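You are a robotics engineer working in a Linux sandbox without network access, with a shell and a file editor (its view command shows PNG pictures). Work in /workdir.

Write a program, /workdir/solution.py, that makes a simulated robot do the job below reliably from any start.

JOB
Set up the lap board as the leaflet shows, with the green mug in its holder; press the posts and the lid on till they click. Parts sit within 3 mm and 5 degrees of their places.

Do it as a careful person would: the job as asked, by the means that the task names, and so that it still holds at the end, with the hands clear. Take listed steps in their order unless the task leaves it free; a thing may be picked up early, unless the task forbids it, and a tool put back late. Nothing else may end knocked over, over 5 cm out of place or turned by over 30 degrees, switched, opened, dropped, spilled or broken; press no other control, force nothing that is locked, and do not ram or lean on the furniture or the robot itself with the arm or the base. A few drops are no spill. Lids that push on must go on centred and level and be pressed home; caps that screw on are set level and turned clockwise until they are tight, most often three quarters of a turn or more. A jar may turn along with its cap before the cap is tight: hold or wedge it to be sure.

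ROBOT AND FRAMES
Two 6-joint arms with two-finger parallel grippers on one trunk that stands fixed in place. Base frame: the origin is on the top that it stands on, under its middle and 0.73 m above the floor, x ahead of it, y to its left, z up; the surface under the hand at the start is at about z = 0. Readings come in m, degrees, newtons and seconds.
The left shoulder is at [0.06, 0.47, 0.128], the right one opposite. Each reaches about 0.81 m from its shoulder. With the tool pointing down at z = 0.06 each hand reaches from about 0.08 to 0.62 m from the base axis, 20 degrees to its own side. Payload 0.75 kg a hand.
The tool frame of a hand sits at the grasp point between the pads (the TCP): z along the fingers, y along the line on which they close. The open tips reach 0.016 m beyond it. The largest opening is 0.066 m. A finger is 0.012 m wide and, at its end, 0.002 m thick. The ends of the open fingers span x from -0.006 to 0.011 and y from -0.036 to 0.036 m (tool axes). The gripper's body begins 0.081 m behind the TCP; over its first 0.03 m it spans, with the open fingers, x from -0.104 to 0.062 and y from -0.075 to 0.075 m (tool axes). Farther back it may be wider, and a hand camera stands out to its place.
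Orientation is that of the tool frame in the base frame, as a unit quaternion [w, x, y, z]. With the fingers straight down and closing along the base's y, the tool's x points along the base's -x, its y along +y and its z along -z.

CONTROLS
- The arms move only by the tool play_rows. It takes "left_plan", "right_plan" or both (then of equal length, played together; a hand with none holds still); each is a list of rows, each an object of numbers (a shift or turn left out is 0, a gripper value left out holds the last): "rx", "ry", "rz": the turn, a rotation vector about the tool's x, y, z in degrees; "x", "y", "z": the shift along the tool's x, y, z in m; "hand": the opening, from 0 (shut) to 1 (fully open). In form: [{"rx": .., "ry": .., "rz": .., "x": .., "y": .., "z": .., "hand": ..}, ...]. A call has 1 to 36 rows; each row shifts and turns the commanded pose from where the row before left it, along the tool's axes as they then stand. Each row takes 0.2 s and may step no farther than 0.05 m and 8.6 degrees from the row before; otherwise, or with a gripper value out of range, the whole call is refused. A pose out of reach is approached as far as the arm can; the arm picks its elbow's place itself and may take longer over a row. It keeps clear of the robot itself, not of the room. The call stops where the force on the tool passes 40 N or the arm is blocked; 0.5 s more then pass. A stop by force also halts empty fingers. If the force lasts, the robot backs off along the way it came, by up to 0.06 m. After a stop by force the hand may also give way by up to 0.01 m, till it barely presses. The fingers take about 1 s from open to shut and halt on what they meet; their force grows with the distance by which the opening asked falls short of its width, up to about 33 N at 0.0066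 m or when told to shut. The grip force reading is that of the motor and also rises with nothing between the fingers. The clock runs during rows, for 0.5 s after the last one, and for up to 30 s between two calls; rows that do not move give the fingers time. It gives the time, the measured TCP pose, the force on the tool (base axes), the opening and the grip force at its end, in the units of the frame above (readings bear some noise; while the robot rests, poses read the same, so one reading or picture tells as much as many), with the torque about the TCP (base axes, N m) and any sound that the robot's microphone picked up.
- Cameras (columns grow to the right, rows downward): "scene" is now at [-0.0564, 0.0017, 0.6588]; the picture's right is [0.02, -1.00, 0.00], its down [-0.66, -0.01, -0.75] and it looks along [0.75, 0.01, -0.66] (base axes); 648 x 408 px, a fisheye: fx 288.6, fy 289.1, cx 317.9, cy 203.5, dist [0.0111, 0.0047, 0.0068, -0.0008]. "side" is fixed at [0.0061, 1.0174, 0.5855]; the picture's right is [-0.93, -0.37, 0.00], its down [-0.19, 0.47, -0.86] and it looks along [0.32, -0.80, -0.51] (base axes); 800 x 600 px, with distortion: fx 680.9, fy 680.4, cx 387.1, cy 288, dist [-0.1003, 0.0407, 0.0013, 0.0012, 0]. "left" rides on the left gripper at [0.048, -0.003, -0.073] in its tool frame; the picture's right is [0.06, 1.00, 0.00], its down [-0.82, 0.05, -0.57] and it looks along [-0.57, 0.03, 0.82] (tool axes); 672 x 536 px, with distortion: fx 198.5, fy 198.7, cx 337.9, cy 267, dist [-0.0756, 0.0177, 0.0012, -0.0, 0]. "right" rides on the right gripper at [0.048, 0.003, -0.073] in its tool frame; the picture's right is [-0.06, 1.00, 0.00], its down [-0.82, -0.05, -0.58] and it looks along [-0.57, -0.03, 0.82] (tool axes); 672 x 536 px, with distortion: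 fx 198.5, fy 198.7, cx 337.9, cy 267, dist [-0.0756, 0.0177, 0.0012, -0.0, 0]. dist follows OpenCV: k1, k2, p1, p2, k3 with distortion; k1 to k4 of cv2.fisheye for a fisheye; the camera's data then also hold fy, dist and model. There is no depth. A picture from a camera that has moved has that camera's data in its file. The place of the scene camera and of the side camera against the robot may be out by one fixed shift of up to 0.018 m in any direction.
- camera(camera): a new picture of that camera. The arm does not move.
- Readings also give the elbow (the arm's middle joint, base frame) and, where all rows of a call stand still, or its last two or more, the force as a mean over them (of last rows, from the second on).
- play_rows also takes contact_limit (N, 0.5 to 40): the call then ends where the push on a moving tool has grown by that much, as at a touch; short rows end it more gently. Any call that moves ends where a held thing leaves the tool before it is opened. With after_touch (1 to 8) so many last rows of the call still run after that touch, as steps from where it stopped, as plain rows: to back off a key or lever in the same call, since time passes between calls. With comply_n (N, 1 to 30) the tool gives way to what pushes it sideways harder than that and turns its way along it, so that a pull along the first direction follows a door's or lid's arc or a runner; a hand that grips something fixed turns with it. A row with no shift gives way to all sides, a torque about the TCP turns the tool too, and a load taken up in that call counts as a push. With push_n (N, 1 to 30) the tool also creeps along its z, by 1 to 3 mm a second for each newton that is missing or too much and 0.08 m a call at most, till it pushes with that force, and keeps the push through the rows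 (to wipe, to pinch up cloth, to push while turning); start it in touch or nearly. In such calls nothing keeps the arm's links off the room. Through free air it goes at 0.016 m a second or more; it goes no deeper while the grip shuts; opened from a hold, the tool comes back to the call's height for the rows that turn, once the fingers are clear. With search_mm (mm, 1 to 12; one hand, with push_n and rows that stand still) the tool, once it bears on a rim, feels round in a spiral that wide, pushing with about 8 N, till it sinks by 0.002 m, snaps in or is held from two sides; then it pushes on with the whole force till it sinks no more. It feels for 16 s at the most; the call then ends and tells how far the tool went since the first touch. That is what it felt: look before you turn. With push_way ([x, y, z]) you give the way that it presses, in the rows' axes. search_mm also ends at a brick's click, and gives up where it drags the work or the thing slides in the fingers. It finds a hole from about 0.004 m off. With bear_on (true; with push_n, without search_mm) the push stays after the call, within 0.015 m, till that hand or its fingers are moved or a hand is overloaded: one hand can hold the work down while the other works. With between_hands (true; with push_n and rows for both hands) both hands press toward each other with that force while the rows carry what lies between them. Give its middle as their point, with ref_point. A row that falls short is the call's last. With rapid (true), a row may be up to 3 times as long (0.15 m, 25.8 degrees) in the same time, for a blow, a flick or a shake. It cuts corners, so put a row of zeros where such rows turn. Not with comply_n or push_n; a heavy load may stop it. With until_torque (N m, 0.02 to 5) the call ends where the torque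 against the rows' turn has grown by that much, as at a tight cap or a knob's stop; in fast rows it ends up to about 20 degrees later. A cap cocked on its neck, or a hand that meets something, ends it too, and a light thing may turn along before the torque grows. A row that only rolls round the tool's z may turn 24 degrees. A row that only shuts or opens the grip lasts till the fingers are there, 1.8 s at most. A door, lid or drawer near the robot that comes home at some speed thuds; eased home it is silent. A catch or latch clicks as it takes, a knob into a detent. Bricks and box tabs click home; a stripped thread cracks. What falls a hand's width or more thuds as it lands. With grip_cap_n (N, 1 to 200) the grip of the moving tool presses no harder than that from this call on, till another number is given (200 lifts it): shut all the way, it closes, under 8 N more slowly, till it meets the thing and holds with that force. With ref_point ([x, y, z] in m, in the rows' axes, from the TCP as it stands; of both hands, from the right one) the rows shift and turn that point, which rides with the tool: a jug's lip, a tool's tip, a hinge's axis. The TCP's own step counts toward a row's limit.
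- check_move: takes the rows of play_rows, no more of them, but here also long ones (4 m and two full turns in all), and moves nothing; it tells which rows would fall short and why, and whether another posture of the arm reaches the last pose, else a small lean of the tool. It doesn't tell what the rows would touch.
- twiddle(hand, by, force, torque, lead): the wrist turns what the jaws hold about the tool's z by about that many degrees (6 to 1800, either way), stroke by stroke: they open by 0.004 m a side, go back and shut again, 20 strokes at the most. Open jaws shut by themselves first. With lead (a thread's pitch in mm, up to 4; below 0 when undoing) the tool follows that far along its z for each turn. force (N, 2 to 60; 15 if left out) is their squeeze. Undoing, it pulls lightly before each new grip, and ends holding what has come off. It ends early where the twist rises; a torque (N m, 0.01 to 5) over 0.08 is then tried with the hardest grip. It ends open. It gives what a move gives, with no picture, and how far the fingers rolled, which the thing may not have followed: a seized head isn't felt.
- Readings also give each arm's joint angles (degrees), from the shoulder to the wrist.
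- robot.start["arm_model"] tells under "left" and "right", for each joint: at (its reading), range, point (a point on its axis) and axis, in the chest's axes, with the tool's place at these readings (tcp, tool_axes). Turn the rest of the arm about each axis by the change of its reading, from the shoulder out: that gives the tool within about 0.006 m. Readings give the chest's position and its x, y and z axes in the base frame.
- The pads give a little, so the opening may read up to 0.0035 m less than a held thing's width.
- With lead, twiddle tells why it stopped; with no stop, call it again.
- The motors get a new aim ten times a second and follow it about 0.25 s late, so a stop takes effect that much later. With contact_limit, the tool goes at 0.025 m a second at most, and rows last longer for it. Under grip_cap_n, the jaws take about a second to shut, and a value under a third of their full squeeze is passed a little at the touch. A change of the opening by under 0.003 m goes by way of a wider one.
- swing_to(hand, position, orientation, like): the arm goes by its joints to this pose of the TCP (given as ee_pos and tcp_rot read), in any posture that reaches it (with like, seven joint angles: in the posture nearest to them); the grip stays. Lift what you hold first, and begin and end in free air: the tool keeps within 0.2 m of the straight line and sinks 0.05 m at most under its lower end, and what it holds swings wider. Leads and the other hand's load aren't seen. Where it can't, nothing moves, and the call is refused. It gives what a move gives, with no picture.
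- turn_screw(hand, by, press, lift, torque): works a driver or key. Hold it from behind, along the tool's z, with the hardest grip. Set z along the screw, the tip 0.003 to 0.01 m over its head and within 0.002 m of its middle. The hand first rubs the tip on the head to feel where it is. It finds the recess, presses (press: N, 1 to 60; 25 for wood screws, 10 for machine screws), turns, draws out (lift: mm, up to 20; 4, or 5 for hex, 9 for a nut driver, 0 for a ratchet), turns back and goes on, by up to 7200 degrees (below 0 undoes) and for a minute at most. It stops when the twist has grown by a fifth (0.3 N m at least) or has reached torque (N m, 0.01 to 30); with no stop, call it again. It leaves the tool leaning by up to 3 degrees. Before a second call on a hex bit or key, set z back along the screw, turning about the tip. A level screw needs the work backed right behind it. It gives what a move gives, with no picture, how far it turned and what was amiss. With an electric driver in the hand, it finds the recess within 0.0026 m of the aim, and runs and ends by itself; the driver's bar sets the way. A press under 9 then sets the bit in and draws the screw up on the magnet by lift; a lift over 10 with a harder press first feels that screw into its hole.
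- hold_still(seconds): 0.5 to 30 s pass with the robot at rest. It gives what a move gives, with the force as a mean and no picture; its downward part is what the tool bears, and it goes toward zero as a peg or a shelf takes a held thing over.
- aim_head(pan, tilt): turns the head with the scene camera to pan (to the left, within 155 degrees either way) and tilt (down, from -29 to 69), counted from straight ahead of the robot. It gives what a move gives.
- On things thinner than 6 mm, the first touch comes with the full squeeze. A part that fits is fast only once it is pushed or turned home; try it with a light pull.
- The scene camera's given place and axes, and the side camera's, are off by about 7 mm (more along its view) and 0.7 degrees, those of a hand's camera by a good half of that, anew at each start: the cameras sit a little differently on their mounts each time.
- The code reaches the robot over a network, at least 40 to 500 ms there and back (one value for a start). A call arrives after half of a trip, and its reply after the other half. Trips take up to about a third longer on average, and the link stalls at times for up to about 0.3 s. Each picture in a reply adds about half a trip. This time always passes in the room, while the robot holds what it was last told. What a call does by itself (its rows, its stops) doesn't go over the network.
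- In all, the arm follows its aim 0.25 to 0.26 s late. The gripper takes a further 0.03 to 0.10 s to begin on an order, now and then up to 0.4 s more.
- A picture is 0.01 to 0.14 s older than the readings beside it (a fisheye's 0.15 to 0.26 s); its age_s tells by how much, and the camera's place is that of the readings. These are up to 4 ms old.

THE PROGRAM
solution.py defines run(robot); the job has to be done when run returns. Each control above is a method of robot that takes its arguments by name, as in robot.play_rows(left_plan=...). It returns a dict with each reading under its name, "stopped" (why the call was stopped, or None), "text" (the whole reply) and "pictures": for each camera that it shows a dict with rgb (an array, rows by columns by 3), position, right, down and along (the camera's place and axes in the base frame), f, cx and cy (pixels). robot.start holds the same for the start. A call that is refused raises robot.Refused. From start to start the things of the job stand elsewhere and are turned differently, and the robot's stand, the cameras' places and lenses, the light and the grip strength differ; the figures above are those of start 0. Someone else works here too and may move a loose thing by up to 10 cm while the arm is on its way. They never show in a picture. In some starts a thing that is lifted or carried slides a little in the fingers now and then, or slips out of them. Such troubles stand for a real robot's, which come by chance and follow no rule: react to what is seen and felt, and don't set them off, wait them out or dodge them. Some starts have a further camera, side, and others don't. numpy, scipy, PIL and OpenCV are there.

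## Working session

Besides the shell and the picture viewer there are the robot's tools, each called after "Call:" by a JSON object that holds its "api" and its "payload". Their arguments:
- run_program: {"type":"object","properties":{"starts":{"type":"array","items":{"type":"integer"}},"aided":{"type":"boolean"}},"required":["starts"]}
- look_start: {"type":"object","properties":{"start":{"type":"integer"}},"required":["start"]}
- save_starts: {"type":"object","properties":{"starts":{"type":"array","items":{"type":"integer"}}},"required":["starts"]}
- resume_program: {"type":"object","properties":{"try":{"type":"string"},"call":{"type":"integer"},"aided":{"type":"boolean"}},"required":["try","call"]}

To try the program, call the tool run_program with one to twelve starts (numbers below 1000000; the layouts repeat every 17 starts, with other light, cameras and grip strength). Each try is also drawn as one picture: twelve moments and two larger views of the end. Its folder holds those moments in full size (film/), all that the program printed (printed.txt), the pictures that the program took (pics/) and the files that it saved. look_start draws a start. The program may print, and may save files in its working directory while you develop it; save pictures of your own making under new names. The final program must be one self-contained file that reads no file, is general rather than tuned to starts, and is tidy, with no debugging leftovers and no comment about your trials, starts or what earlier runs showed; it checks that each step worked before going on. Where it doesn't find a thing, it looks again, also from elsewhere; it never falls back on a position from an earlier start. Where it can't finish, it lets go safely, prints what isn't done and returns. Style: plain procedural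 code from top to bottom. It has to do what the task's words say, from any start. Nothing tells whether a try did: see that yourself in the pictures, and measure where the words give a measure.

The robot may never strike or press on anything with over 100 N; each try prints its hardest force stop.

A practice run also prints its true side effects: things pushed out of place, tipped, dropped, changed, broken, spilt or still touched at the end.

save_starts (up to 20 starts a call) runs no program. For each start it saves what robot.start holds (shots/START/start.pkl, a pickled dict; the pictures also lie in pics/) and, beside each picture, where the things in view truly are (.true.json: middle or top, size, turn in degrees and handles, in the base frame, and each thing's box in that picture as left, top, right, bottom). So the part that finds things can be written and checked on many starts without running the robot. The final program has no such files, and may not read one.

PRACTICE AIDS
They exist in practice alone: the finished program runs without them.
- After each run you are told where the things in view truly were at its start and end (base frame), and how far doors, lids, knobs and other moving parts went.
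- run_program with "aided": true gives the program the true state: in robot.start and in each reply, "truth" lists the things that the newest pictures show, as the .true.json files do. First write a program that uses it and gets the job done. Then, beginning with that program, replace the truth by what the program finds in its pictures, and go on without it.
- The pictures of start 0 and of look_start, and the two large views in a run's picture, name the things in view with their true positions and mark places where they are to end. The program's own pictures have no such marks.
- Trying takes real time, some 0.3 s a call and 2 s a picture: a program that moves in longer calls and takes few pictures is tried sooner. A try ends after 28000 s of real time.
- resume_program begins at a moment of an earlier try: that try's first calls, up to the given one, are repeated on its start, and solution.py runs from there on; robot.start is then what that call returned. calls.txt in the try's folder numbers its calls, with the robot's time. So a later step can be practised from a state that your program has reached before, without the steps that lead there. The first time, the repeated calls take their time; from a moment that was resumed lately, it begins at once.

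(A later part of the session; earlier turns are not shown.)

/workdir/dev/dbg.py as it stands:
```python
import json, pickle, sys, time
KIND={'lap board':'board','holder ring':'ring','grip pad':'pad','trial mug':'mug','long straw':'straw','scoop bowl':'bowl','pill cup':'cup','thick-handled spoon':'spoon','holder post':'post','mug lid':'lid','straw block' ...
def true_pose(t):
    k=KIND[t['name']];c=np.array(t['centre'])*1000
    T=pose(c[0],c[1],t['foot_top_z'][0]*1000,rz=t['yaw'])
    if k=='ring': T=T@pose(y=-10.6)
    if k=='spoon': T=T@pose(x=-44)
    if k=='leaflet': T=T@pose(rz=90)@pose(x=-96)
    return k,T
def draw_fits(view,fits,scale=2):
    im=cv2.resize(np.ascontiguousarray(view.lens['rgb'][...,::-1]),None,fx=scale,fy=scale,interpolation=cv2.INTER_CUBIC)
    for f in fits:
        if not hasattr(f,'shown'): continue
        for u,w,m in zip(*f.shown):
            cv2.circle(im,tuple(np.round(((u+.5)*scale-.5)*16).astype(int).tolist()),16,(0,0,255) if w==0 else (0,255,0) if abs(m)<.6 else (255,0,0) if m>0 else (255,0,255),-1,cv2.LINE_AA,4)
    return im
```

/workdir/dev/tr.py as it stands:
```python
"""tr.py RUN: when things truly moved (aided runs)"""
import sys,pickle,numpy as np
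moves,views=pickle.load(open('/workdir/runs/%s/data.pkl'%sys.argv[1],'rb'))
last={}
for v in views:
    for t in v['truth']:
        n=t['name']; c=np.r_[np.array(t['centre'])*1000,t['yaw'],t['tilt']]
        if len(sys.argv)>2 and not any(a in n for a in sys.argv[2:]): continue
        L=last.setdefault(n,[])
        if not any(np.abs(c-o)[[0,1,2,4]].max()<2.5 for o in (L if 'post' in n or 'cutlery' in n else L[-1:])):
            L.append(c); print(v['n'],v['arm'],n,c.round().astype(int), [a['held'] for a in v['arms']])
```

```bash
cd /workdir && cat src/h_work.py; cat dev/trace.py; cat dev/build.py
```

```text
# ---------------------------------------------------------------- handling the parts

def holding(arm):
    return 0.7 < arm.opening < PARTS[arm.held.name].width + 6


def measure_hold(w, arm, view):
    """Measures how the part sits in the fingers, where it may have slid."""
    thing, pinch = arm.held, tool(arm) @ pose(*PINCH)
    play_room = np.array(PARTS[thing.name].play)
    fits = [fit_thing(w, view, thing, tool(arm) @ arm.hold, pinch, play_room, 13)]
    if fits[0].share < 0.8:
        fits += [fit_thing(w, view, thing, pinch @ pose(z=4, ry=turn) @ pose(*-PINCH) @ arm.hold, pinch,
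                           2 * play_room, 24) for turn in (0, -12, 12, -28, 28)]
    fit = max(fits, key=lambda fit: fit.score + 0.05 * (fit is fits[0]))
    if fit.share < 0.5 or not holding(arm):
        raise Trouble('the %s is not in the fingers as it should be' % thing.name)
    thing.T, arm.hold = fit.T, inv(tool(arm)) @ fit.T


def approach(w, arm, thing, goal):
    """Brings the open hand over a part, following it if it is moved, and gives a grip that suits its goal."""
    set_fingers(w, arm, 66)
    for _ in range(4):
        grip, before = plan_move(w, arm, thing, thing.T, goal)[1], thing.T
        if grip is None:
            break
        travel(w, arm, solve_joints(arm, pose(z=pick_rise(thing)) @ thing.T @ grip))
        view = look(w, arm)
        for other in w.things:
            if other is not thing and not other.on and apart(other.T, thing.T) < 180:
                track(w, view, other, doubt=8)
        T = locate(w, view, thing, apply(grip, PINCH), 0.6)
        thing.T = NOWHERE if T is None else T
        if T is None:
            raise Trouble('the %s is not where it was' % thing.name)
        change = unpose(inv(before @ grip) @ T @ grip)
        if (norm(change[:3]) < 15 and norm(change[3:]) < 12
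                and effort(w, arm, T @ grip[None], pick_rise(thing), PARTS[thing.name].opening, thing)[0] < np.inf):
            return grip
    raise Trouble('the %s arm cannot get at the %s' % (arm.name, thing.name))


def pick(w, arm, thing, goal):
    """Grips a part and lifts it."""
    part = PARTS[thing.name]
    grip = approach(w, arm, thing, goal)
    set_fingers(w, arm, part.opening)
    above = apply(thing.T, thing.kind.skin)[:, 2].max() - apply(thing.T @ grip, PINCH)[0, 2] + 12
    above = pose(z=min(above, pick_rise(thing))) @ thing.T @ grip
    glide(w, arm, above)
    settle(w, arm, above, PINCH, min((part.opening - part.width) / 8, 2))
    glide(w, arm, thing.T @ grip)
    if not track(w, look(w, arm), thing, apply(grip, PINCH)):
        raise Trouble('the %s is not between the fingers' % thing.name)
    settle(w, arm, thing.T @ grip, PINCH, 1.1)
    arm.held, arm.hold = thing, inv(tool(arm)) @ thing.T
    for other in w.things:
        other.goal = goal if other is thing else NOWHERE
    set_fingers(w, arm, 0)
    if not holding(arm):
        raise Trouble('the fingers missed the %s' % thing.name)
    height = max(pick_rise(thing), (part.depth + 20) * (apart(thing.T, goal) < 15))
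    glide(w, arm, pose(z=height) @ tool(arm), 8)
    measure_hold(w, arm, look(w, arm))


def seat(w, arm, goal, depth, push):
    """Lowers the held part by depth to the pose goal, feeling round where it is held up, and pushes a part
    that clicks until it does. Tells whether it is home."""
    T, foot, clicks = goal @ inv(arm.hold), arm.hold[:3, 3], w.clicks
    for height in [*range(depth - 8, 8, -25), 0]:
        for radius in (0, 2, 4):
            turns = np.radians(np.arange(0, 361, 45) if radius else [])
            if radius:
                follow(w, arm, solve_joints(arm, pose(radius * np.cos(turns), radius * np.sin(turns), height) @ T), False)
            glide(w, arm, pose(z=height) @ T, 7, False)
            if not height:
                press(w, arm, T, foot, [1, min(push, 4)])
            if apply(tool(arm), foot)[0, 2] - goal[2, 3] < height + 3.8:
                break
        else:
            return False
    if push > 4:
        for force in range(10, push + 1, 4):
            if w.clicks == clicks:
                press(w, arm, T, foot, [force - 2, force])
        press(w, arm, tool(arm), foot, [8, 5, 3])
    press(w, arm, tool(arm), foot, [0])
    return push <= 4 or w.clicks > clicks or apply(tool(arm), foot)[0, 2] - goal[2, 3] < 0.5


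def misfit(thing, goal, height=0):
    """How far a part lies from the pose goal, at a height on it: sideways, up or down, and turned."""
    x, y, z, rx, ry, rz = unpose(inv(goal @ pose(z=height)) @ thing.T @ pose(z=height))
    return np.array([np.hypot(x, y), abs(z), norm([rx, ry, rz * bool(thing.kind.period)])])


def release(w, arm):
    part = PARTS[arm.held.name]
    height = pick_rise(arm.held)
    set_fingers(w, arm, part.release)
    arm.held = None
    glide(w, arm, pose(z=height - 10) @ tool(arm), 8)


def place(w, arm, base, spot, depth, push):
    """Carries the held part to a spot on a base (None: the table), sets it there, lets go and checks it."""
    thing, frame = arm.held, base or Record(T=pose())
    spots, guided = spot @ symmetries(thing), push > 4 or depth > 20 or not base
    for attempt in range(5):
        poses = frame.T @ spots @ inv(arm.hold)
        costs = effort(w, arm, poses, depth + 20, PARTS[thing.name].release, thing, slack=3)
        costs += norm(unpose(inv(tool(arm)) @ poses)[:, 3:], axis=1) / 10 * bool(attempt)
        if costs.min() == np.inf:
            break
        spot, planned = spots[costs.argmin()], poses[costs.argmin()]
        mouth = spot[:3, 3] + [0, 0, depth]
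        travel(w, arm, solve_joints(arm, pose(z=depth + 20) @ planned))
        for height, tolerance in ((7, 2), (4, 0.7)):
            view = look(w, arm)
            measure_hold(w, arm, view)
            if base and not track(w, view, base, mouth):
                raise Trouble('the %s is not where it was' % base.name)
            T = frame.T @ spot @ inv(arm.hold)
            if norm(unpose(inv(planned) @ T)[3:]) > 4:
                break
            settle(w, arm, pose(z=depth + height) @ T, arm.hold[:3, 3], tolerance)
        else:
            if seat(w, arm, frame.T @ spot, depth, push) and (guided or sits_well(w, arm, base, spot, 1.3 + attempt / 3)):
                thing.T = tool(arm) @ arm.hold
                release(w, arm)
                return spot
            glide(w, arm, pose(z=depth + 20) @ T, 8)
    raise Trouble('the %s does not go into its place' % thing.name)


def sits_well(w, arm, base, spot, tolerance):
    """Tells, before the fingers let go, whether the part is near enough to its spot."""
    view = look(w, arm)
    measure_hold(w, arm, view)
    track(w, view, base, spot[:3, 3])
    return (misfit(arm.held, base.T @ spot) < [tolerance, 4, 5]).all()


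def inspect(w, arm, thing, base, spot):
    """Checks that a part which has been let go sits in its place."""
    view, part, top = look(w, arm), PARTS[thing.name], thing.kind.bulk[:, 6].max()
    track(w, view, base, spot[:3, 3])
    fit = fit_thing(w, view, thing, thing.T, thing.T @ pose(z=top), [3, 3, 2, 1.5, 1.5, 3], 10)
    thing.T, goal = fit.T, base.T @ spot
    limits = [6, 5, 5] if part.push > 4 or part.depth > 30 else [2.6, 3.5, 4.5]
    if (misfit(thing, goal, 0.8 * top) > limits).any() or fit.count > 25 and fit.share < 0.5:
        raise Trouble('the %s does not sit well' % thing.name)
    thing.T, thing.on = goal @ pose(*apply(inv(goal) @ fit.T, [0, 0, top])[0, :2]), base


def resting_places(w, thing):
    """Where a part can be set down for a while: a base, a spot on it, the depth to go in, and the pose there."""
    if thing.name == 'straw':
        return [(named(w, 'block'), IN_BLOCK, 40, named(w, 'block').T @ IN_BLOCK)]
    x, y, yaw = np.reshape(np.meshgrid(range(60, 541, 60), range(-510, 511, 60), range(0, thing.kind.period or 1, 45)),
                           (3, -1))
    spots = pose(x, y, rz=yaw)
    points = apply(spots, thing.kind.skin * [1, 1, 0] + [0, 0, 5])
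    gaps = [box_gaps(apply(inv(other.T), points), other.kind.bulk) for other in w.things if other is not thing]
    gaps = np.min(gaps + [box_gaps(points, FIXTURES) - 20, points[..., 0] + 30], (0, 2))
    return [(None, spot, 0, spot) for spot in spots[gaps > 25]]


def relay(w, thing, goal, limit):
    """Moves a part to where it can be gripped better for its goal, if that costs less than limit."""
    best = None
    for *place_there, T in resting_places(w, thing):
        onward = min(plan_move(w, arm, thing, T, goal)[0] for arm in w.arms)
        for arm in w.arms if onward < limit else []:
            cost = plan_move(w, arm, thing, thing.T, T)[0] + onward
            if cost < limit:
                limit, best = cost, (arm, T, place_there)
    if best:
        arm, T, place_there = best
        pick(w, arm, thing, T)
        place(w, arm, *place_there, 2)
    return bool(best)


def do_step(w, step):
    """Takes the handiest part for a step to its place, or first to where it is handier."""
    part = PARTS[step.name]
    base = named(w, part.base)
    goal = base.T @ step.spot
    loose = [thing for thing in w.things if thing.name == step.name and not thing.on]
    for thing in loose:
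        if thing.T is NOWHERE:
            hunt(w, thing)
    loose = [thing for thing in loose if apart(thing.T, goal) < 70] or loose
    options = [(plan_move(w, arm, thing, thing.T, goal)[0], arm, thing) for thing in loose for arm in w.arms]
    cost, arm, thing = min(options, key=lambda option: option[0])
    if cost < 40 or not relay(w, thing, goal, cost - 15):
        pick(w, arm, thing, goal)
        inspect(w, arm, thing, base, place(w, arm, base, step.spot, part.depth, part.push))
        step.thing = thing


def clear_hand(w, arm):
    """After a trouble: sets down what the hand still holds, opens it and takes it away."""
    if arm.held and not holding(arm):
        set_fingers(w, arm, max(PARTS[arm.held.name].release, arm.opening + 8))
        arm.held.T, arm.held = NOWHERE, None
    if tool(arm)[2, 3] < 280:
        rise(w, arm, 60 + (PARTS[arm.held.name].depth if arm.held else 0))
    if arm.held:
        thing, places = arm.held, resting_places(w, arm.held)
        costs = [effort(w, arm, T @ symmetries(thing) @ inv(arm.hold), depth + 20, PARTS[thing.name].opening, thing).min()
                 + apart(T, tool(arm)) / 150 for _, _, depth, T in places]
        if min(costs, default=np.inf) == np.inf:
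            raise Trouble('there is no place to set the %s down' % thing.name)
        place(w, arm, *places[np.argmin(costs)][:3], 2)
    park(w, arm)


def let_go(w, arm):
    """As the last resort: lowers what the hand holds until it touches, opens the hand and lifts it."""
    if arm.held:
        down = dict(zip('xyz', (-0.012 * tool(arm)[2, :3]).tolist()))
        read(w, w.robot.play_rows(**{arm.name + '_plan': [down] * 36}, contact_limit=10))
        set_fingers(w, arm, arm.opening + 12)
        arm.held.T, arm.held = NOWHERE, None
        arm.command, arm.anchored = arm.reading - sag(arm, arm.reading), False
    rise(w, arm, 80)


def recover(w):
    """Gets both hands empty and clear, by the gentlest means that works."""
    for arm in w.arms:
        for remedy in (clear_hand, clear_hand, let_go):
            try:
                remedy(w, arm)
                break
            except (Trouble, w.robot.Refused) as trouble:
                print('Trouble:', trouble)


# ---------------------------------------------------------------- the job

def wake(robot):
    """What the program knows at the start: its arms, and things that it has yet to find."""
    w = Record(robot=robot, clicks=0, scene_error=pose(), calibrated=False,
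               things=[Record(name=name, kind=KINDS[name], T=NOWHERE, goal=NOWHERE, on=None)
                       for name in [*KINDS, 'post', 'post']],
               arms=[Record(name=name, offsets=np.zeros(6), bias=np.zeros(6), held=None) for name in SIDES])
    read(w, robot.start)
    for arm in w.arms:
        arm.given_mount = arm.mount = inv(tool(arm)) @ camera_pose(robot.start['pictures'][arm.name])
        arm.command, arm.anchored = arm.reading - sag(arm, arm.reading), False
    robot.aim_head(pan=0, tilt=58)
    return w


def run(robot):
    w = wake(robot)
    places = ([('pad', HOLDER)] + [('post', np.add(HOLDER, lug)) for lug in LUGS]
              + [('ring', HOLDER), ('mug', HOLDER), ('lid', (0, 0)), ('straw', (0, 0)),
                 ('cup', CUP_RIM), ('bowl', BOWL_RIM), ('spoon', SLOT)])
    todo = steps = [Record(name=name, spot=pose(*at, PARTS[name].seat), thing=None, tries=0) for name, at in places]
    while todo and todo[0].tries < 8:
        todo[0].tries += 1
        try:
            for arm in w.arms:
                if not w.calibrated:
                    rise(w, arm, max(310 - tool(arm)[2, 3], 0))
                park(w, arm)
            survey(w)
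            todo = [step for step in steps if not (step.thing and step.thing.on)]
            if not w.calibrated:
                calibrate(w)
                far = [norm((named(w, 'board').T @ step.spot)[:3, 3] - shoulder(w.arms[0])) for step in steps[1:4]]
                steps[1:4] = [steps[1 + i] for i in np.argsort(far)[::-1]]
            elif todo:
                do_step(w, todo[0])
        except (Trouble, robot.Refused) as trouble:
            print('Trouble:', trouble)
            recover(w)
    print('Not done: ' + ', '.join(step.name for step in todo) if todo else 'The lap board is set up.')


# ================================================================ tracing (development only)
import json, pickle, sys, time, traceback, os
np.set_printoptions(suppress=True, linewidth=220, precision=2)
_KIND={'lap board':'board','holder ring':'ring','grip pad':'pad','trial mug':'mug','long straw':'straw','scoop bowl':'bowl','pill cup':'cup','thick-handled spoon':'spoon','holder post':'post','mug lid':'lid','straw block':'block','leaflet':'leaflet'}
_D = Record(log=None, calls=[], t=0, view=None, fits=[], truth=[], n=0, moves=[], quiet=0, w=None, dir='.', views=[], draw=True)
def _say(*a):
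    print('[%d %.0f]' % (len(_D.calls), _D.t), *a, file=_D.log, flush=True)
class _Robot:
    def __init__(s, robot): s._r = robot; s.start = robot.start; s.Refused = robot.Refused
    def __getattr__(s, name):
        def call(**k):
            try: r = getattr(s._r, name)(**k)
            except s._r.Refused as e:
                _D.calls.append((name, k, str(e))); _say('REFUSED', name, e); raise
            c = dict(r); c['pictures'] = {n: dict(p, rgb=cv2.imencode('.png', p['rgb'], [cv2.IMWRITE_PNG_COMPRESSION, 1])[1] if _D.dir == '.' else None) for n, p in (r.get('pictures') or {}).items()}
            _D.calls.append((name, k, c)); _D.t = r.get('t', _D.t)
            if name == 'camera': _D.truth = r.get('truth') or []
            else:
                extra = [l for l in r['text'].split('\n') if l and not l.startswith(('t:', 'left', 'right', 'chest', 'head'))]
                if extra or r['stopped']: _say('TEXT', name, r['stopped'], '|'.join(extra)[:400])
            return r
        return call
def _vs_truth(name, T):
    c = apply(T, KINDS[name].shape.corners); m = KINDS[name].shape.corners; m = apply(T, (m.min(0) + m.max(0)) / 2)[0]
    ts = [t for t in _D.truth if _KIND.get(t['name']) == name]
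    if not ts: return ''
    t = min(ts, key=lambda t: norm(np.array(t['centre']) * 1000 - m)); p = KINDS[name].period
    yaw = (np.degrees(np.arctan2(T[1, 0], T[0, 0])) - t['yaw'] + p / 2) % p - p / 2 if p else 0
    return 'ERR %s yaw %.1f tilt %.1f/%s z %s' % ((m - np.array(t['centre']) * 1000).round(1), yaw, angle(T[:3, 2], [0, 0, 1]), t['tilt'], t['foot_top_z'])
def _flush():
    if _D.view is None or not _D.draw: return
    im = cv2.resize(np.ascontiguousarray(_D.view.lens['rgb'][..., ::-1]), None, fx=2, fy=2, interpolation=cv2.INTER_CUBIC)
    for f in _D.fits:
        if hasattr(f, 'shown'):
            for u, wt, m in zip(*f.shown):
                cv2.circle(im, tuple(np.round(((u + .5) * 2 - .5) * 16).astype(int).tolist()), 20, (0, 0, 255) if wt == 0 else (0, 255, 0) if abs(m) < .8 else (255, 0, 0) if m > 0 else (255, 0, 255), -1, cv2.LINE_AA, 4)
    cv2.imwrite('%s/v%03d.jpg' % (_D.dir, _D.n), im, [cv2.IMWRITE_JPEG_QUALITY, 88]); _D.view = None; _D.fits = []
def _wrap(name):
    def deco(f):
        g = globals().get(name)
        if g: globals()[name] = lambda *a, **k: f(g, *a, **k)
    return deco
@_wrap('look')
def _(g, w, arm=None):
    _flush(); v = g(w, arm); _D.view = v; _D.n = len(_D.calls); _say('LOOK', arm.name if arm else 'scene', 'v%03d' % _D.n)
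    _D.views.append(dict(n=_D.n, arm=arm and arm.name, T=v.T, truth=_D.truth, arms=[{k: (x.name if k == 'held' and x else x) for k, x in vars(a).items()} for a in w.arms], things=[(t.name, t.T) for t in w.things]))
    return v
@_wrap('read')
def _(g, w, r): _D.w = w; return g(w, r)
@_wrap('fit_outline')
def _(g, view, shape, T, others, about, spread, reach, *a, **k):
    f = g(view, shape, T, others, about, spread, reach, *a, **k)
    if f.count: f.shown = view.shown
    name = next((n for n, k in KINDS.items() if k.shape is shape), 'fingers')
    if not _D.quiet and T[2, 3] > -999:
        _D.fits.append(f); _say('  fit', name, 'share %.2f n %d' % (f.share, f.count), 'moved', unpose(inv(about) @ f.T @ inv(T) @ about).round(1), _vs_truth(name, f.T) if name in KINDS else '')
        if _D.views: _D.views[-1].setdefault('fits', []).append((name, T, about, spread, reach, f.T, f.share))
    return f
@_wrap('search')
def _(g, w, view, thing, *a, **k):
    _D.quiet += 1; t0 = time.time()
    try: fs = g(w, view, thing, *a, **k)
    finally: _D.quiet -= 1
    f = max(fs, key=lambda f: f.score, default=Record(share=0))
    _D.fits.append(f); _say('  search', thing.name, a, 'share %.2f' % f.share, (str(unpose(f.T).round(0)) + ' n %d ' % f.count + _vs_truth(thing.name, f.T)) if f.share else '', '%.1fs' % (time.time() - t0)); return fs
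@_wrap('adjust')
def _(g, w, shots):
    t0 = time.time(); r = g(w, shots)
    _say('  adjust', *[np.r_[a.offsets, unpose(a.mount @ inv(a.given_mount))] for a in w.arms], unpose(w.scene_error), _vs_truth('board', named(w, 'board').T), '%.1fs' % (time.time() - t0))
    _say('   worst %.1f' % r); return r
@_wrap('misfit')
def _(g, thing, *a): r = g(thing, *a); _say('   misfit', thing.name, r.round(1)); return r
@_wrap('plan_move')
def _(g, w, arm, thing, *a):
    r = g(w, arm, thing, *a)
    if r[1] is not None: _say('   plan', arm.name, thing.name, 'cost %.1f tilt %.0f' % (r[0], -np.sign(r[1][2, 0]) * angle(r[1][:3, 2], [0, 0, -1])), apply(r[1], PINCH)[0].round())
    return r
@_wrap('follow')
def _(g, w, arm, way, *a, **k):
    q0, b0 = joints(arm), arm.bias; g(w, arm, way, *a, **k)
    _D.moves.append((len(_D.calls), arm.name, q0, np.array(way), joints(arm), arm.command + arm.offsets, b0, a, k))
    _say('    move', arm.name[0], len(way), 'at', apply(tool(arm), PINCH)[0].round(1), 'miss', (apply(tool(arm), PINCH) - apply(tool(arm, way[-1]), PINCH))[0].round(1), (joints(arm) - way[-1]).round(2), 'F', arm.force, 'open %.1f' % arm.opening)
@_wrap('press')
def _(g, w, arm, T, point, forces, *a, **k):
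    g(w, arm, T, point, forces, *a, **k); _say('    press', np.round(forces[-1], 1), len(forces), 'miss', (apply(tool(arm), point) - apply(T, point))[0].round(1), unpose(tool(arm) @ inv(T))[3:].round(1), 'F', arm.force, 'open %.1f' % arm.opening, 'clicks', w.clicks)
@_wrap('settle')
def _(g, w, arm, T, point, *a, **k):
    n = len(_D.calls); r = g(w, arm, T, point, *a, **k); _say('   settle', len(_D.calls) - n, 'miss', (apply(tool(arm), point) - apply(T, point))[0].round(1), unpose(tool(arm) @ inv(T))[3:].round(1), 'bias', arm.bias); return r
@_wrap('set_fingers')
def _(g, w, arm, *a, **k): g(w, arm, *a, **k); _say('   fingers', a, '-> %.1f' % arm.opening, _D.calls[-1][2].get(arm.name + '_grip_force'))
for _n in 'pick place seat park survey calibrate find_all relay clear_hand approach release let_go inspect hunt'.split():
    @_wrap(_n)
    def _(g, *a, _n=_n, **k):
        _say(_n.upper(), *[x.name for x in a if hasattr(x, 'name')])
        try: return g(*a, **k)
        except Trouble as e: _say('TROUBLE', _n, e); raise
@_wrap('run')
def _(g, robot):
    _D.log = open(_D.dir + '/log.txt', 'w'); t0 = time.time()
    try: g(_Robot(robot))
    except Exception: _say(traceback.format_exc()); print(traceback.format_exc()[-700:])
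    _flush(); _say('END real %.0f cpu %.0f' % (time.time() - t0, time.process_time()))
    pickle.dump((robot.start, _D.calls), open(_D.dir + '/calls.pkl', 'wb')); pickle.dump((_D.moves, _D.views), open(_D.dir + '/data.pkl', 'wb'))
import sys,glob
s=''.join(open(f).read() for f in sorted(glob.glob('/workdir/src/*.py')))
if 'final' in sys.argv: s=''.join(l for l in s.splitlines(True) if not l.rstrip().endswith('#dbg'))
else: s+=open('/workdir/dev/trace.py').read()
compile(s,'solution.py','exec')
open('/workdir/solution.py' if 'tmp' not in sys.argv else '/workdir/tmp/sol.py','w').write(s); print(len(s.splitlines()),'lines')
```

```bash
cd /workdir && cat dev/lg.py | head -30; cat dev/rp.py; ls runs; python dev/lg.py 008_start0 50 135 'move|search|fit (board|block|leaflet|mug|ring|cup|straw|lid|spoon|post|bowl)' | cut -c1-200 | head -90
```

```text
"""lg.py RUN FROM TO [regex to drop]: compact log"""
import sys,re
run=sys.argv[1]; a,b=map(int,sys.argv[2:4]); drop=sys.argv[4] if len(sys.argv)>4 else 'zzz'
scene=False
for l in open((run if '/' in run else f'runs/{run}')+'/log.txt'):
    m=re.match(r'\[(\d+) (\d+)\]',l)
    if not m or not a<=int(m[1])<=b: continue
    if 'LOOK' in l: scene='scene' in l; continue
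    if re.search(drop,l) or (scene and ' fit ' in l and 'S' not in sys.argv): continue
    l=re.sub(r'\s+',' ',l[m.end():]); l=re.sub(r'\[ ','[',l); l=re.sub(r'(\d)\.(?=[ \]])',r'\1',l); l=re.sub(r' \]',']',l); l=re.sub(r'(?<![\d.])-0(?![\d.])','0',l); l=re.sub(r' z \[.*','',l); l=l.replace(' yaw 0.0','')
    l=re.sub(r'(move . \d+) at \[.*?\]',r'\1',l) if 'A' not in sys.argv else l
    print(m[1]+l.rstrip()[:230])
"""Helpers to rebuild the views of a run: exec this file."""
import sys,pickle,glob; sys.path.insert(0,'/workdir/dev')
for f in sorted(glob.glob('/workdir/src/*.py')): exec(compile(open(f).read(),f,'exec'))
exec(open('/workdir/dev/dbg.py').read())
np.set_printoptions(suppress=True, linewidth=220, precision=2)
_R={}
def load(run):
    if run not in _R: _R.clear(); _R[run]=pickle.load(open(f'/workdir/runs/{run}/calls.pkl','rb'))+pickle.load(open(f'/workdir/runs/{run}/data.pkl','rb'))
    return _R[run]
def rebuild(run,n):
    start,calls,moves,views=load(run); v=next(v for v in views if v['n']==n)
    w=Record(things=[Record(name=k,kind=KINDS[k],T=T,on=None,goal=NOWHERE) for k,T in v['things']],arms=[Record(**a) for a in v['arms']])
    arm=next((a for a in w.arms if a.name==v['arm']),None)
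    for a in w.arms:
        if a.held: a.held=min([t for t in w.things if t.name==a.held],key=lambda t:norm(t.T[:3,3]-tool(a)[:3,3]))
    p=dict(calls[n-1][2]['pictures'][v['arm'] or 'scene']); p['rgb']=cv2.imdecode(p['rgb'],1)
    balls=[np.concatenate(e) for e in zip(*[arm_balls(o,joints(o),o.opening) for o in w.arms if o is not arm])]
    view=make_view(p,v['T'],balls,[(fingers(arm.opening),tool(arm))] if arm else [])
    return w,arm,view,v
002_start4
003_start4
004_start4
005_start0
005_start12
005_start4
006_start0
006_start17
006_start34
007_start0
007_start4
007_start9
008_start0
008_start1
008_start12
008_start13
008_start2
008_start5
009_start1
51 plan left pad cost inf tilt -30 [0 0 10]
51 plan right pad cost 1.9 tilt 0 [0 0 10]
51 PICK right pad
51 APPROACH right pad
52 fingers (66,) -> 66.2 0.1
52 plan right pad cost 1.9 tilt 0 [0 0 10]
56 fingers (66,) -> 66.2 0.1
58 settle 1 miss [-0.7 -0.1 0.7] [0.2 0.3 0.3] bias [0.16 0.19 -0.43 -0.06 0.11 0.1]
61 settle 0 miss [-0.3 -0.8 0.3] [0 0 0] bias [0.13 0.17 -0.44 -0.04 0.13 0.06]
62 fingers (0,) -> 56.7 32.8
65 PLACE right board
69 settle 1 miss [0.3 -0.9 1.6] [-0.3 0.1 0.2] bias [0.11 0.27 -0.54 -0.03 0.3 -0.11]
73 settle 2 miss [0.6 0.1 1.6] [0.2 -0.2 0] bias [0.09 0.11 -0.46 -0.1 0.26 -0.09]
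73 SEAT right
75 press 3 2 miss [0 -1.7 1.3] [-0.4 0.1 -0.1] F [-1.1 -3.8 2.2] open 56.7 clicks 0
76 press 0 1 miss [0 0 0] [0 0 0] F [1.3 1.7 0.8] open 56.7 clicks 0
78 misfit pad [1.5 1.1 1.6]
83 settle 1 miss [0.7 -0.7 0.7] [-1 0.3 -0.1] bias [0.04 -0.03 0.17 -0.06 0.06 -0.12]
90 settle 5 miss [0 -0.2 0.3] [0 0 0] bias [-0.02 0.36 -0.2 -0.04 0.37 -0.21]
90 SEAT right
92 press 3 2 miss [-0.2 -1.7 1.9] [0.1 0 0] F [-1.2 -2.6 0.9] open 56.7 clicks 0
93 press 0 1 miss [0 0 0] [0 0 0] F [1.2 1.7 -0.6] open 56.7 clicks 0
95 misfit pad [1.5 1.7 1.4]
95 RELEASE right
96 fingers (68,) -> 65.8 0.1
97 INSPECT right pad board
99 misfit pad [3.2 3.1 3.1]
99 TROUBLE inspect the pad does not sit well
99 CLEAR_HAND left
99 PARK left
99 CLEAR_HAND right
100 PARK right
101 PARK left
101 PARK right
101 SURVEY
103 plan left pad cost 1.7 tilt 0 [0 0 10]
103 plan right pad cost 1.8 tilt 0 [0 0 10]
103 PICK left pad
103 APPROACH left pad
104 fingers (66,) -> 66.0 0.0
104 plan left pad cost 1.7 tilt 0 [0 0 10]
108 fingers (66,) -> 66.0 0.0
112 settle 3 miss [0.2 0.1 0.4] [0.3 0.1 -0.1] bias [-0.12 -0.01 0.14 0.01 0.15 0]
115 settle 0 miss [0.7 -0.7 0.6] [-0.1 -0.2 0] bias [-0.11 -0.01 0.06 0.07 0.16 -0.01]
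116 fingers (0,) -> 55.9 32.8
119 PLACE left board
124 settle 2 miss [0.4 0.1 0.2] [0.2 0 0] bias [0.01 0.14 -0.2 0.08 0.24 -0.13]
127 settle 1 miss [0.2 0.3 -0.4] [0.2 0.1 -0.1] bias [0.04 0.18 -0.2 0.04 0.25 -0.05]
127 SEAT left
129 press 3 2 miss [0.4 0.2 0.6] [0.1 0.1 0] F [0.1 -1.1 2.1] open 55.9 clicks 0
130 press 0 1 miss [0 0 0] [0 -0.1 -0.1] F [0.3 1.3 -1.1] open 55.9 clicks 0
132 misfit pad [0.6 1.3 1.6]
132 RELEASE left
133 fingers (68,) -> 66.0 0.0
134 INSPECT left pad board
```

```bash
cd /workdir && python dev/lg.py 008_start0 50 136 'search|plan|PARK|fit (block|leaflet|mug|ring|cup|straw|lid|spoon|post|bowl)' A | grep -E "fit|move|misfit|press" | cut -c1-200 | head -80; python dev/tr.py 008_start0 pad board
```

```text
53 move r 12 at [502.2 -340.6 60] miss [1.2 -0.2 0] [0.01 0.17 -0.29 -0.16 0.08 0.4] F [-1.7 -1.3 0.9] open 66.2
55 fit pad share 1.00 n 164 moved [0.7 1.2 0.8 0 0 0] ERR [-0.3 -5.3 0.3] tilt 0.0/0
57 move r 5 at [501.8 -340.6 23.9] miss [0.1 -1.4 0.9] [-0.07 -0.1 -0.01 -0.25 0.15 0.28] F [0.4 0.1 1] open 66.2
58 move r 2 at [501 -339.4 23.7] miss [-0.7 0.1 -0.2] [-0.02 0.06 -0.06 0.13 0.27 -0.43] F [0.8 0.3 0.4] open 66.2
59 move r 3 at [502 -339.9 10.6] miss [0.3 -0.6 0.6] [-0.1 -0.05 -0.04 0.04 0.06 -0.12] F [0.4 -0.2 1.8] open 66.2
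61 fit pad share 1.00 n 197 moved [0.4 0.2 1.1 0 -0.1 0.3] ERR [0.1 -5.1 0.6] tilt 0.2/0
63 move r 8 at [499.4 -341.1 56.5] miss [-1.5 -0.7 -3.5] [-0.02 0.43 0.01 -0.02 0.29 0.03] F [0.9 0.1 -2.5] open 56.7
65 fit pad share 0.99 n 197 moved [0 -0.7 -1.9 0.1 -0.3 0] ERR [-0.9 -4.9 1.4] tilt 0.7/1
66 move r 28 at [202.2 39.3 54.4] miss [0.1 1.7 2.9] [0.02 0.1 -0.76 0.05 0.47 -0.29] F [0.4 4.1 0.1] open 56.7
68 fit pad share 0.99 n 187 moved [-0.1 0 0.1 0 0.1 0] ERR [3.3 -2.8 0.5] tilt 0.0/0
68 fit board share 0.99 n 257 moved [0.2 -0.1 -0.2 0.1 -0.2 0] ERR [3.3 -3 1.2] yaw -0.4 tilt 0.2/0
69 move r 2 at [202.6 36.5 40.1] miss [0.3 -1 0] [-0.07 -0.26 0.46 0 -0.27 -0.22] F [-0.4 0.5 0.1] open 56.7
71 fit pad share 0.98 n 163 moved [0.1 0 0 0.1 -0.4 0.1] ERR [3.6 -2.5 0.3] tilt 0.1/0
71 fit board share 0.97 n 228 moved [0.1 0 -0.2 0.1 -0.2 0.1] ERR [3.4 -2.8 1.1] yaw -0.3 tilt 0.2/0
72 move r 2 at [202.9 37.1 37.7] miss [0.5 -0.3 1.8] [-0.02 -0.28 0.14 -0.1 -0.03 0.03] F [-1 -3.3 0.3] open 56.7
73 move r 2 at [203 37.6 37.1] miss [0.6 0.1 1.4] [-0.02 -0.19 0.07 -0.1 -0.08 0.03] F [-1.1 -1.4 0.4] open 56.7
74 move r 3 at [202.6 36.3 27.8] miss [0.2 -1.2 1.2] [-0.04 -0.25 0.23 -0.03 0.11 0.05] F [-0.7 0.7 6.6] open 56.7
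75 press 3 2 miss [0 -1.7 1.3] [-0.4 0.1 -0.1] F [-1.1 -3.8 2.2] open 56.7 clicks 0
76 press 0 1 miss [0 0 0] [0 0 0] F [1.3 1.7 0.8] open 56.7 clicks 0
78 fit pad share 0.95 n 87 moved [0.2 0 0.2 -0.1 -1.9 0] ERR [3.5 -2.7 0.6] tilt 1.6/1
78 fit board share 0.91 n 237 moved [0.1 -0.1 0.1 0 -0.2 -0.2] ERR [3.5 -3.2 1.3] yaw -0.5 tilt 0.2/0
78 misfit pad [1.5 1.1 1.6]
79 move r 4 at [201.4 34.1 46.2] miss [-1 -3.4 -5.3] [-0.03 0.14 0.8 0.08 -0.12 0.02] F [0.4 0.5 -1.4] open 56.7
80 move r 1 at [202.2 35.8 52.5] miss [-0.4 -1.7 0.8] [-0.04 -0.58 0.9 0.09 -0.43 -0.14] F [-1.6 -5 0] open 56.7
82 fit pad share 0.99 n 176 moved [-0.2 0 -0.2 0 2.1 0.1] ERR [3.4 -2.5 0.4] tilt 2.0/2
82 fit board share 1.00 n 249 moved [0 0 -0.2 0.1 -0.2 0.1] ERR [3.6 -3.1 1.2] yaw -0.4 tilt 0.3/0
83 move r 2 at [203.3 36.9 39.1] miss [0.7 -0.6 -0.9] [-0.07 0.05 0.1 -0.05 -0.04 0.02] F [0.6 3.8 0.1] open 56.7
85 fit pad share 0.98 n 176 moved [-0.1 0 0 0.1 0.1 0] ERR [3.4 -2.7 1] tilt 1.1/1
85 fit board share 0.97 n 243 moved [-0.1 0 -0.1 0.1 -0.1 0.1] ERR [3.5 -3 1.1] yaw -0.3 tilt 0.2/0
86 move r 2 at [203.1 38 37.3] miss [0.5 0.7 1.3] [-0.05 0.32 -0.85 0.02 0.76 -0.09] F [1.3 4.8 -0.6] open 56.7
87 move r 2 at [202.7 37.6 33] miss [0.1 0.2 -2.7] [-0.05 0.36 -0.12 0.1 -0.06 -0.04] F [1.8 3.5 -0.7] open 56.7
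88 move r 2 at [202.6 37.2 32.7] miss [0.1 -0.2 -2.6] [-0.04 0.48 -0.36 0.08 0.3 -0.04] F [1.2 5.3 -0.1] open 56.7
89 move r 2 at [203.2 36.2 33.9] miss [0.8 -1 -1.4] [-0.03 0 0.27 -0.21 -0.15 -0.04] F [2 5.6 -0.1] open 56.7
90 move r 2 at [202.5 37.1 35.8] miss [0 -0.1 0.5] [-0.02 -0.06 0.01 0.04 0.04 -0.05] F [0.1 1.2 -0.5] open 56.7
91 move r 3 at [202.6 36.8 28] miss [0.2 -0.5 1.4] [-0.03 -0.59 0.79 0.01 -0.69 -0.05] F [-0.3 0.9 5.5] open 56.7
92 press 3 2 miss [-0.2 -1.7 1.9] [0.1 0 0] F [-1.2 -2.6 0.9] open 56.7 clicks 0
93 press 0 1 miss [0 0 0] [0 0 0] F [1.2 1.7 -0.6] open 56.7 clicks 0
95 fit pad share 0.94 n 126 moved [0.2 0 0.3 -0.4 -1.2 0] ERR [3.4 -3.1 0.2] tilt 1.4/0
95 fit board share 0.90 n 224 moved [-0.1 -0.3 0 0 -0.1 0] ERR [3.4 -3.3 1.2] yaw -0.4 tilt 0.1/0
95 misfit pad [1.5 1.7 1.4]
97 move r 6 at [202.4 35.5 68.2] miss [0.1 -0.1 -0.5] [0.03 0.03 0.04 -0.12 -0.05 -0.04] F [0.4 0.2 -1.6] open 65.8
99 fit board share 1.00 n 288 moved [-0.2 0.3 -0.6 0.1 -0.2 0.1] ERR [3.1 -2.9 0.7] yaw -0.3 tilt 0.2/0
99 fit pad share 0.88 n 177 moved [-1.1 -0.5 1.4 2.3 0.9 0.4] ERR [2.8 -4.2 2.6] tilt 3.1/0
99 misfit pad [3.2 3.1 3.1]
100 move r 5 at [202.5 36.1 127.6] miss [0.1 0.4 -1.1] [0 -0.06 0.31 0 -0.42 -0.04] F [-0.5 -2.5 -1.6] open 65.8
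101 move r 21 at [263.3 -468.4 362.8] miss [1 1.6 1.8] [0.6 -0.01 -0.31 -0.16 -0.21 0.59] F [0.5 0.8 1.5] open 65.8
105 move l 18 at [194.9 37 78.5] miss [-7.1 2.4 -2.6] [-0.62 -0.42 1.23 -0.28 -0.4 -0.03] F [-1.6 3.7 -0.2] open 66.0
107 fit board share 0.94 n 272 moved [0.1 -0.2 0.3 -0.1 -0.3 0] ERR [3.2 -3.1 1.3] yaw -0.3 tilt 0.3/0
107 fit pad share 0.83 n 95 moved [0.3 1.4 -0.8 0.1 0 -4.8] ERR [3.1 -2.8 1.8] tilt 3.2/0
109 move l 4 at [200.8 35.2 43.4] miss [-1.5 -0.9 -2.2] [-0.05 0.43 -0.26 -0.36 0.14 0.23] F [0.8 -0.8 0.7] open 66.0
110 move l 2 at [200.8 37.2 42.7] miss [-1.3 1.3 -2.7] [-0.06 0.28 0.12 -0.09 0.16 0.07] F [0.6 -3 -1.4] open 66.0
111 move l 2 at [202.2 34.8 45.6] miss [0.1 -1.4 0.3] [-0.03 0.19 -0.38 -0.02 0.14 0] F [-0.3 0.9 -0.4] open 66.0
112 move l 2 at [202.5 36.1 46] miss [0.2 0.3 0.3] [0.04 -0.02 -0.03 0 0.09 0.07] F [-0.2 0.7 0] open 66.0
113 move l 3 at [203.3 35.1 32] miss [1.1 -0.9 1] [0.01 0 -0.22 0.19 0.02 -0.03] F [-0.7 -0.1 0.8] open 66.0
115 fit pad share 0.98 n 162 moved [0.4 0 -1 0.1 -0.1 -1] ERR [3.5 -2.8 1.6] tilt 3.1/0
117 move l 8 at [202.6 35.6 78.7] miss [-0.3 -0.1 -2.9] [0.02 0.34 0.04 -0.15 -0.12 0.11] F [0.2 -0.4 -2.1] open 55.9
119 fit pad share 0.99 n 169 moved [0 0.2 2.2 -0.2 -3.2 0] ERR [3.1 -2.6 0.7] tilt 0.4/0
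120 move l 6 at [205.2 34.8 58.1] miss [2.6 -1.8 2.2] [0.22 0.13 -0.67 0.02 0.26 -0.36] F [0.6 0 0.9] open 55.9
122 fit pad share 0.98 n 169 moved [0 0 0.1 0 -0.3 0] ERR [3.7 -1.9 1.1] tilt 0.4/0
122 fit board share 0.97 n 206 moved [0 -0.1 0.2 -0.3 -0.4 0.2] ERR [3.2 -2.9 1.8] yaw -0.1 tilt 0.5/0
123 move l 2 at [204 36.5 45.1] miss [1.1 0.1 0.8] [0.11 -0.13 0.05 0.07 -0.09 -0.03] F [0.3 0.4 0.8] open 55.9
124 move l 2 at [203 36.5 43.1] miss [0.2 0.1 0] [0 0.1 -0.16 0.07 0.2 -0.06] F [0.1 0.2 -0.1] open 55.9
126 fit pad share 0.96 n 157 moved [0.1 -0.1 0 -0.3 -0.2 0] ERR [3.6 -2.2 0.6] tilt 0.4/0
126 fit board share 0.97 n 183 moved [-0.1 0.2 -0.1 -0.2 -0.4 -0.1] ERR [3.1 -2.8 1.5] yaw -0.2 tilt 0.4/0
127 move l 2 at [202.8 36.9 39.5] miss [0.1 0.3 -0.7] [0.07 0.09 0 -0.1 0.03 0.22] F [-0.7 1.1 0.8] open 55.9
128 move l 3 at [203 36.8 32.3] miss [0.4 0.2 1.4] [0.09 0 -0.28 -0.09 0.45 0.1] F [0.5 -0.2 0.6] open 55.9
129 press 3 2 miss [0.4 0.2 0.6] [0.1 0.1 0] F [0.1 -1.1 2.1] open 55.9 clicks 0
130 press 0 1 miss [0 0 0] [0 -0.1 -0.1] F [0.3 1.3 -1.1] open 55.9 clicks 0
132 fit pad share 0.96 n 90 moved [-0.1 0 -0.6 -0.2 1.5 0] ERR [3.7 -2 0.8] tilt 1.6/0
132 fit board share 0.98 n 174 moved [0.3 -0.2 0 -0.2 -0.3 0] ERR [3.4 -3 1.5] yaw -0.2 tilt 0.4/0
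132 misfit pad [0.6 1.3 1.6]
134 move l 7 at [202.9 37.5 69.8] miss [-0.1 0.8 -1.8] [0.02 0.1 0.21 -0.01 -0.13 0.07] F [-0.1 0.2 -1.7] open 66.0
136 fit board share 1.00 n 244 moved [-0.1 0 -0.1 -0.3 -0.3 0] ERR [3.3 -2.9 1.3] yaw -0.1 tilt 0.4/0
136 fit pad share 0.84 n 51 moved [-0.2 -0.1 2 0.4 0.2 0.2] ERR [3.6 -2.2 2.8] tilt 1.9/0
136 misfit pad [0.2 3.3 1.9]
9 None lap board [ 297   54   14 -179    0] [None, None]
9 None grip pad [ 502 -334    6  -47    0] [None, None]
65 right grip pad [ 501 -336   53  -47    1] [None, 'pad']
68 right grip pad [199  42  50   4   0] [None, 'pad']
71 right grip pad [199  39  36   4   0] [None, 'pad']
78 right grip pad [199  39  24   4   1] [None, 'pad']
82 right grip pad [199  39  49   4   2] [None, 'pad']
85 right grip pad [200  40  35   4   1] [None, 'pad']
95 right grip pad [199  39  25   4   0] [None, 'pad']
119 left grip pad [199  39  71   4   0] ['pad', None]
122 left grip pad [201  38  48 -16   0] ['pad', None]
126 left grip pad [199  40  35 -16   0] ['pad', None]
132 left grip pad [199  40  24 -16   0] ['pad', None]
```

```bash
cd /workdir && for s in 0 1 2 5 12 13; do echo == $s; grep -E "misfit|TROUBLE" runs/008_start$s/log.txt | cut -c1-110 | tr -s ' ' | awk '{printf "%s; ", $0} END {print ""}' | cut -c1-2600; done
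```

```text
== 0
[78 140] misfit pad [1.5 1.1 1.6]; [95 159] misfit pad [1.5 1.7 1.4]; [99 164] misfit pad [3.2 3.1 3.1]; [99 164] TROUBLE inspect the pad does not sit well; [132 210] misfit pad [0.6 1.3 1.6]; [136 215] misfit pad [0.2 3.3 1.9]; [168 262] misfit post [0.1 1.6 0.1]; [205 314] misfit post [0.2 1.6 0.4]; [241 364] misfit post [0.4 1.1 0.2]; [272 410] misfit ring [0.2 1.2 0.2]; [314 468] misfit mug [0.9 0. 1.2]; [353 523] misfit lid [0.9 1.3 0.3]; [403 593] misfit straw [0.3 1.2 0.2]; [436 641] misfit cup [1.1 2.5 3.6]; [440 646] misfit cup [1.2 1.8 3.9]; [476 696] misfit bowl [3. 2.6 0.9]; [491 713] misfit bowl [3.2 2.6 1. ]; [511 736] misfit bowl [3.7 2.8 1.2]; [530 758] misfit bowl [2.2 2.4 0.6]; [534 764] misfit bowl [2.6 1. 0.3]; [534 764] TROUBLE inspect the bowl does not sit well; [569 812] misfit bowl [2.7 2.5 1. ]; [586 832] misfit bowl [1.1 2.9 0.5]; [590 837] misfit bowl [0.4 0.9 0.3]; [659 970] misfit spoon [3.8 4.7 0.6]; [672 984] misfit spoon [2.5 3.5 1.5]; [690 1004] misfit spoon [2.8 5. 0.7]; [708 1023] misfit spoon [1.9 2.5 1.4]; [712 1028] misfit spoon [3.3 1.5 1.6]; [712 1028] TROUBLE inspect the spoon does not sit well; [743 1070] misfit spoon [0.9 2.6 0.3]; [747 1076] misfit spoon [2.5 2.7 0.7]; 
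== 1
[84 154] misfit pad [1.4 1. 0.9]; [99 172] misfit pad [1. 0.7 0.4]; [103 178] misfit pad [1.2 1.7 1.5]; [145 240] misfit post [0.6 0.5 0.5]; [178 299] misfit post [0.3 1.8 0.6]; [203 334] TROUBLE pick the left hand does not get to its place; [263 420] TROUBLE pick the left hand does not get to its place; [293 458] TROUBLE pick the left hand does not get to its place; [328 502] TROUBLE pick the left hand does not get to its place; 
== 2
[83 152] misfit pad [2.9 3.1 1.3]; [99 170] misfit pad [1.6 3.4 0.5]; [103 175] misfit pad [1.5 1.2 0.8]; [143 235] TROUBLE place the board is not where it was; [153 251] TROUBLE place the left arm stopped: stopped in row 2 (left hand): the held thing left the tool; the ; [153 251] TROUBLE clear_hand the left arm stopped: stopped in row 2 (left hand): the held thing left the tool;; [183 296] TROUBLE place the board is not where it was; [235 369] misfit post [0.9 1.1 0.8]; [273 431] misfit post [1.5 0.8 0.3]; [306 486] misfit post [1.8 0.6 1.1]; [338 533] misfit ring [0.2 0.8 0.8]; [354 559] TROUBLE place the mug does not go into its place; [385 610] TROUBLE place the mug does not go into its place; [416 662] TROUBLE place the mug does not go into its place; [447 712] TROUBLE place the mug does not go into its place; [485 773] TROUBLE place the mug does not go into its place; [539 858] misfit mug [3. 1.1 0.5]; [607 966] misfit lid [0.7 1.4 1. ]; [680 1072] misfit straw [1.3 0.5 0.3]; [701 1102] TROUBLE pick the left hand does not get to its place; 
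== 5
[113 176] misfit pad [1.8 3. 0.6]; [128 190] misfit pad [1.7 2.6 0.7]; [132 195] misfit pad [1.7 2.1 0.8]; [167 243] misfit post [0.3 1.7 0.1]; [200 286] misfit post [1.1 1.4 0.3]; [232 329] misfit post [0.5 0.5 0.1]; [265 371] misfit ring [0.8 0.8 0.1]; [282 396] TROUBLE place the mug does not go into its place; [336 471] misfit mug [1.3 0.7 0.6]; [343 483] TROUBLE approach the lid is not where it was; [343 483] TROUBLE pick the lid is not where it was; [362 514] TROUBLE place the lid does not go into its place; [432 602] misfit lid [1. 1.4 0.3]; [438 618] TROUBLE approach the left arm stopped: stopped in row 18 (left hand): the arm was blocked (forearm o; [438 618] TROUBLE pick the left arm stopped: stopped in row 18 (left hand): the arm was blocked (forearm on so; [446 641] TROUBLE approach the left arm stopped: stopped in row 18 (left hand): the arm was blocked (forearm o; [446 641] TROUBLE pick the left arm stopped: stopped in row 18 (left hand): the arm was blocked (forearm on so; [454 663] TROUBLE approach the left arm stopped: stopped in row 18 (left hand): the arm was blocked (forearm o; [454 663] TROUBLE pick the left arm stopped: stopped in row 18 (left hand): the arm was blocked (forearm on so; [462 686] TROUBLE approach the left arm stopped: stopped in row 18 (left hand): the arm was blocked (forearm o; [462 686] TROUBLE pick the left arm stopped: stopped in row 18 (left hand): the arm was blocked (forearm on so; [470 708] TROUBLE approach the left arm stopped: stopped in row 18 (left hand): the arm was blocked (forearm o; [470 708] TROUBLE pick the left arm stopped: stopped in row 18 (left hand): the arm was blocked (forearm on so; [478 730] TROUBLE approach the left arm stopped: stopped in row 17 (left hand): the arm was blocked (forearm o; [478 730]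 TROUBLE pick the left arm stopped: stopped in row 17 (left hand): the arm was blocked (forearm on so; [486 753] TROUBLE approach the left arm stopped: stopped in row 18 (left hand): the arm was blocked (forearm o; [486 753] TROUBLE pick the left arm stopped: stopped in row 18 (left hand): the arm was blocked (forearm on so; [494 776] TROUBLE approach the left arm stopped: stopped in row 17 (left hand): the arm was blocked (forearm o; [494 776] TROUBLE pick the left arm stopped: stopped in row 17 (left hand): the arm was blocked (forearm on so; [502 798] TROUBLE approach the left arm stopped: stopped in row 18 (left hand): the arm was blocked (forearm o; [502 798] TROUBLE pick the left arm stopped: stopped in row 18 (left hand): the arm was blocked (forearm on so; 
== 12
[84 147] misfit pad [1.3 1.8 0.9]; [88 152] misfit pad [1.1 1.2 2. ]; [125 208] misfit post [0.1 1.5 0.1]; [161 264] misfit post [0.2 1.1 0.4]; [193 316] misfit post [0.1 1.4 0.4]; [229 371] misfit ring [0.8 1. 0.4]; [269 429] misfit mug [1.5 0.5 0.5]; [304 484] misfit lid [0.2 2. 0.5]; [313 504] TROUBLE approach the straw is not where it was; [313 504] TROUBLE pick the straw is not where it was; [323 529] TROUBLE approach the straw is not where it was; [323 529] TROUBLE pick the straw is not where it was; [333 554] TROUBLE approach the straw is not where it was; [333 554] TROUBLE pick the straw is not where it was; [343 579] TROUBLE approach the straw is not where it was; [343 579] TROUBLE pick the straw is not where it was; [353 604] TROUBLE approach the straw is not where it was; [353 604] TROUBLE pick the straw is not where it was; [363 630] TROUBLE approach the straw is not where it was; [363 630] TROUBLE pick the straw is not where it was; [373 656] TROUBLE approach the straw is not where it was; [373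 656] TROUBLE pick the straw is not where it was; [383 682] TROUBLE approach the straw is not where it was; [383 682] TROUBLE pick the straw is not where it was; [393 708] TROUBLE approach the straw is not where it was; [393 708] TROUBLE pick the straw is not where it was; 
== 13
[81 145] misfit pad [1.9 0.9 1.1]; [95 160] misfit pad [0.7 0.1 1.2]; [99 165] misfit pad [2.4 2.5 0.8]; [131 212] misfit post [0.6 0.5 0.2]; [170 266] misfit post [0.6 1.5 0.2]; [210 322] misfit post [0.5 1.9 0.5]; [245 377] misfit ring [0.2 3.3 0.6]; [282 428] misfit mug [1.6 0.4 0.8]; [318 476] misfit lid [2.1 1.3 0.3]; [327 496] TROUBLE approach the straw is not where it was; [327 496] TROUBLE pick the straw is not where it was; [337 521] TROUBLE approach the straw is not where it was; [337 521] TROUBLE pick the straw is not where it was; [347 546] TROUBLE approach the straw is not where it was; [347 546] TROUBLE pick the straw is not where it was; [357 570] TROUBLE approach the straw is not where it was; [357 570] TROUBLE pick the straw is not where it was; [367 595] TROUBLE approach the straw is not where it was; [367 595] TROUBLE pick the straw is not where it was; [376 619] TROUBLE approach the straw is not where it was; [376 619] TROUBLE pick the straw is not where it was; [386 644] TROUBLE approach the straw is not where it was; [386 644] TROUBLE pick the straw is not where it was; [395 668] TROUBLE approach the straw is not where it was; [395 668] TROUBLE pick the straw is not where it was; [404 692] TROUBLE approach the straw is not where it was; [404 692] TROUBLE pick the straw is not where it was; 
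```

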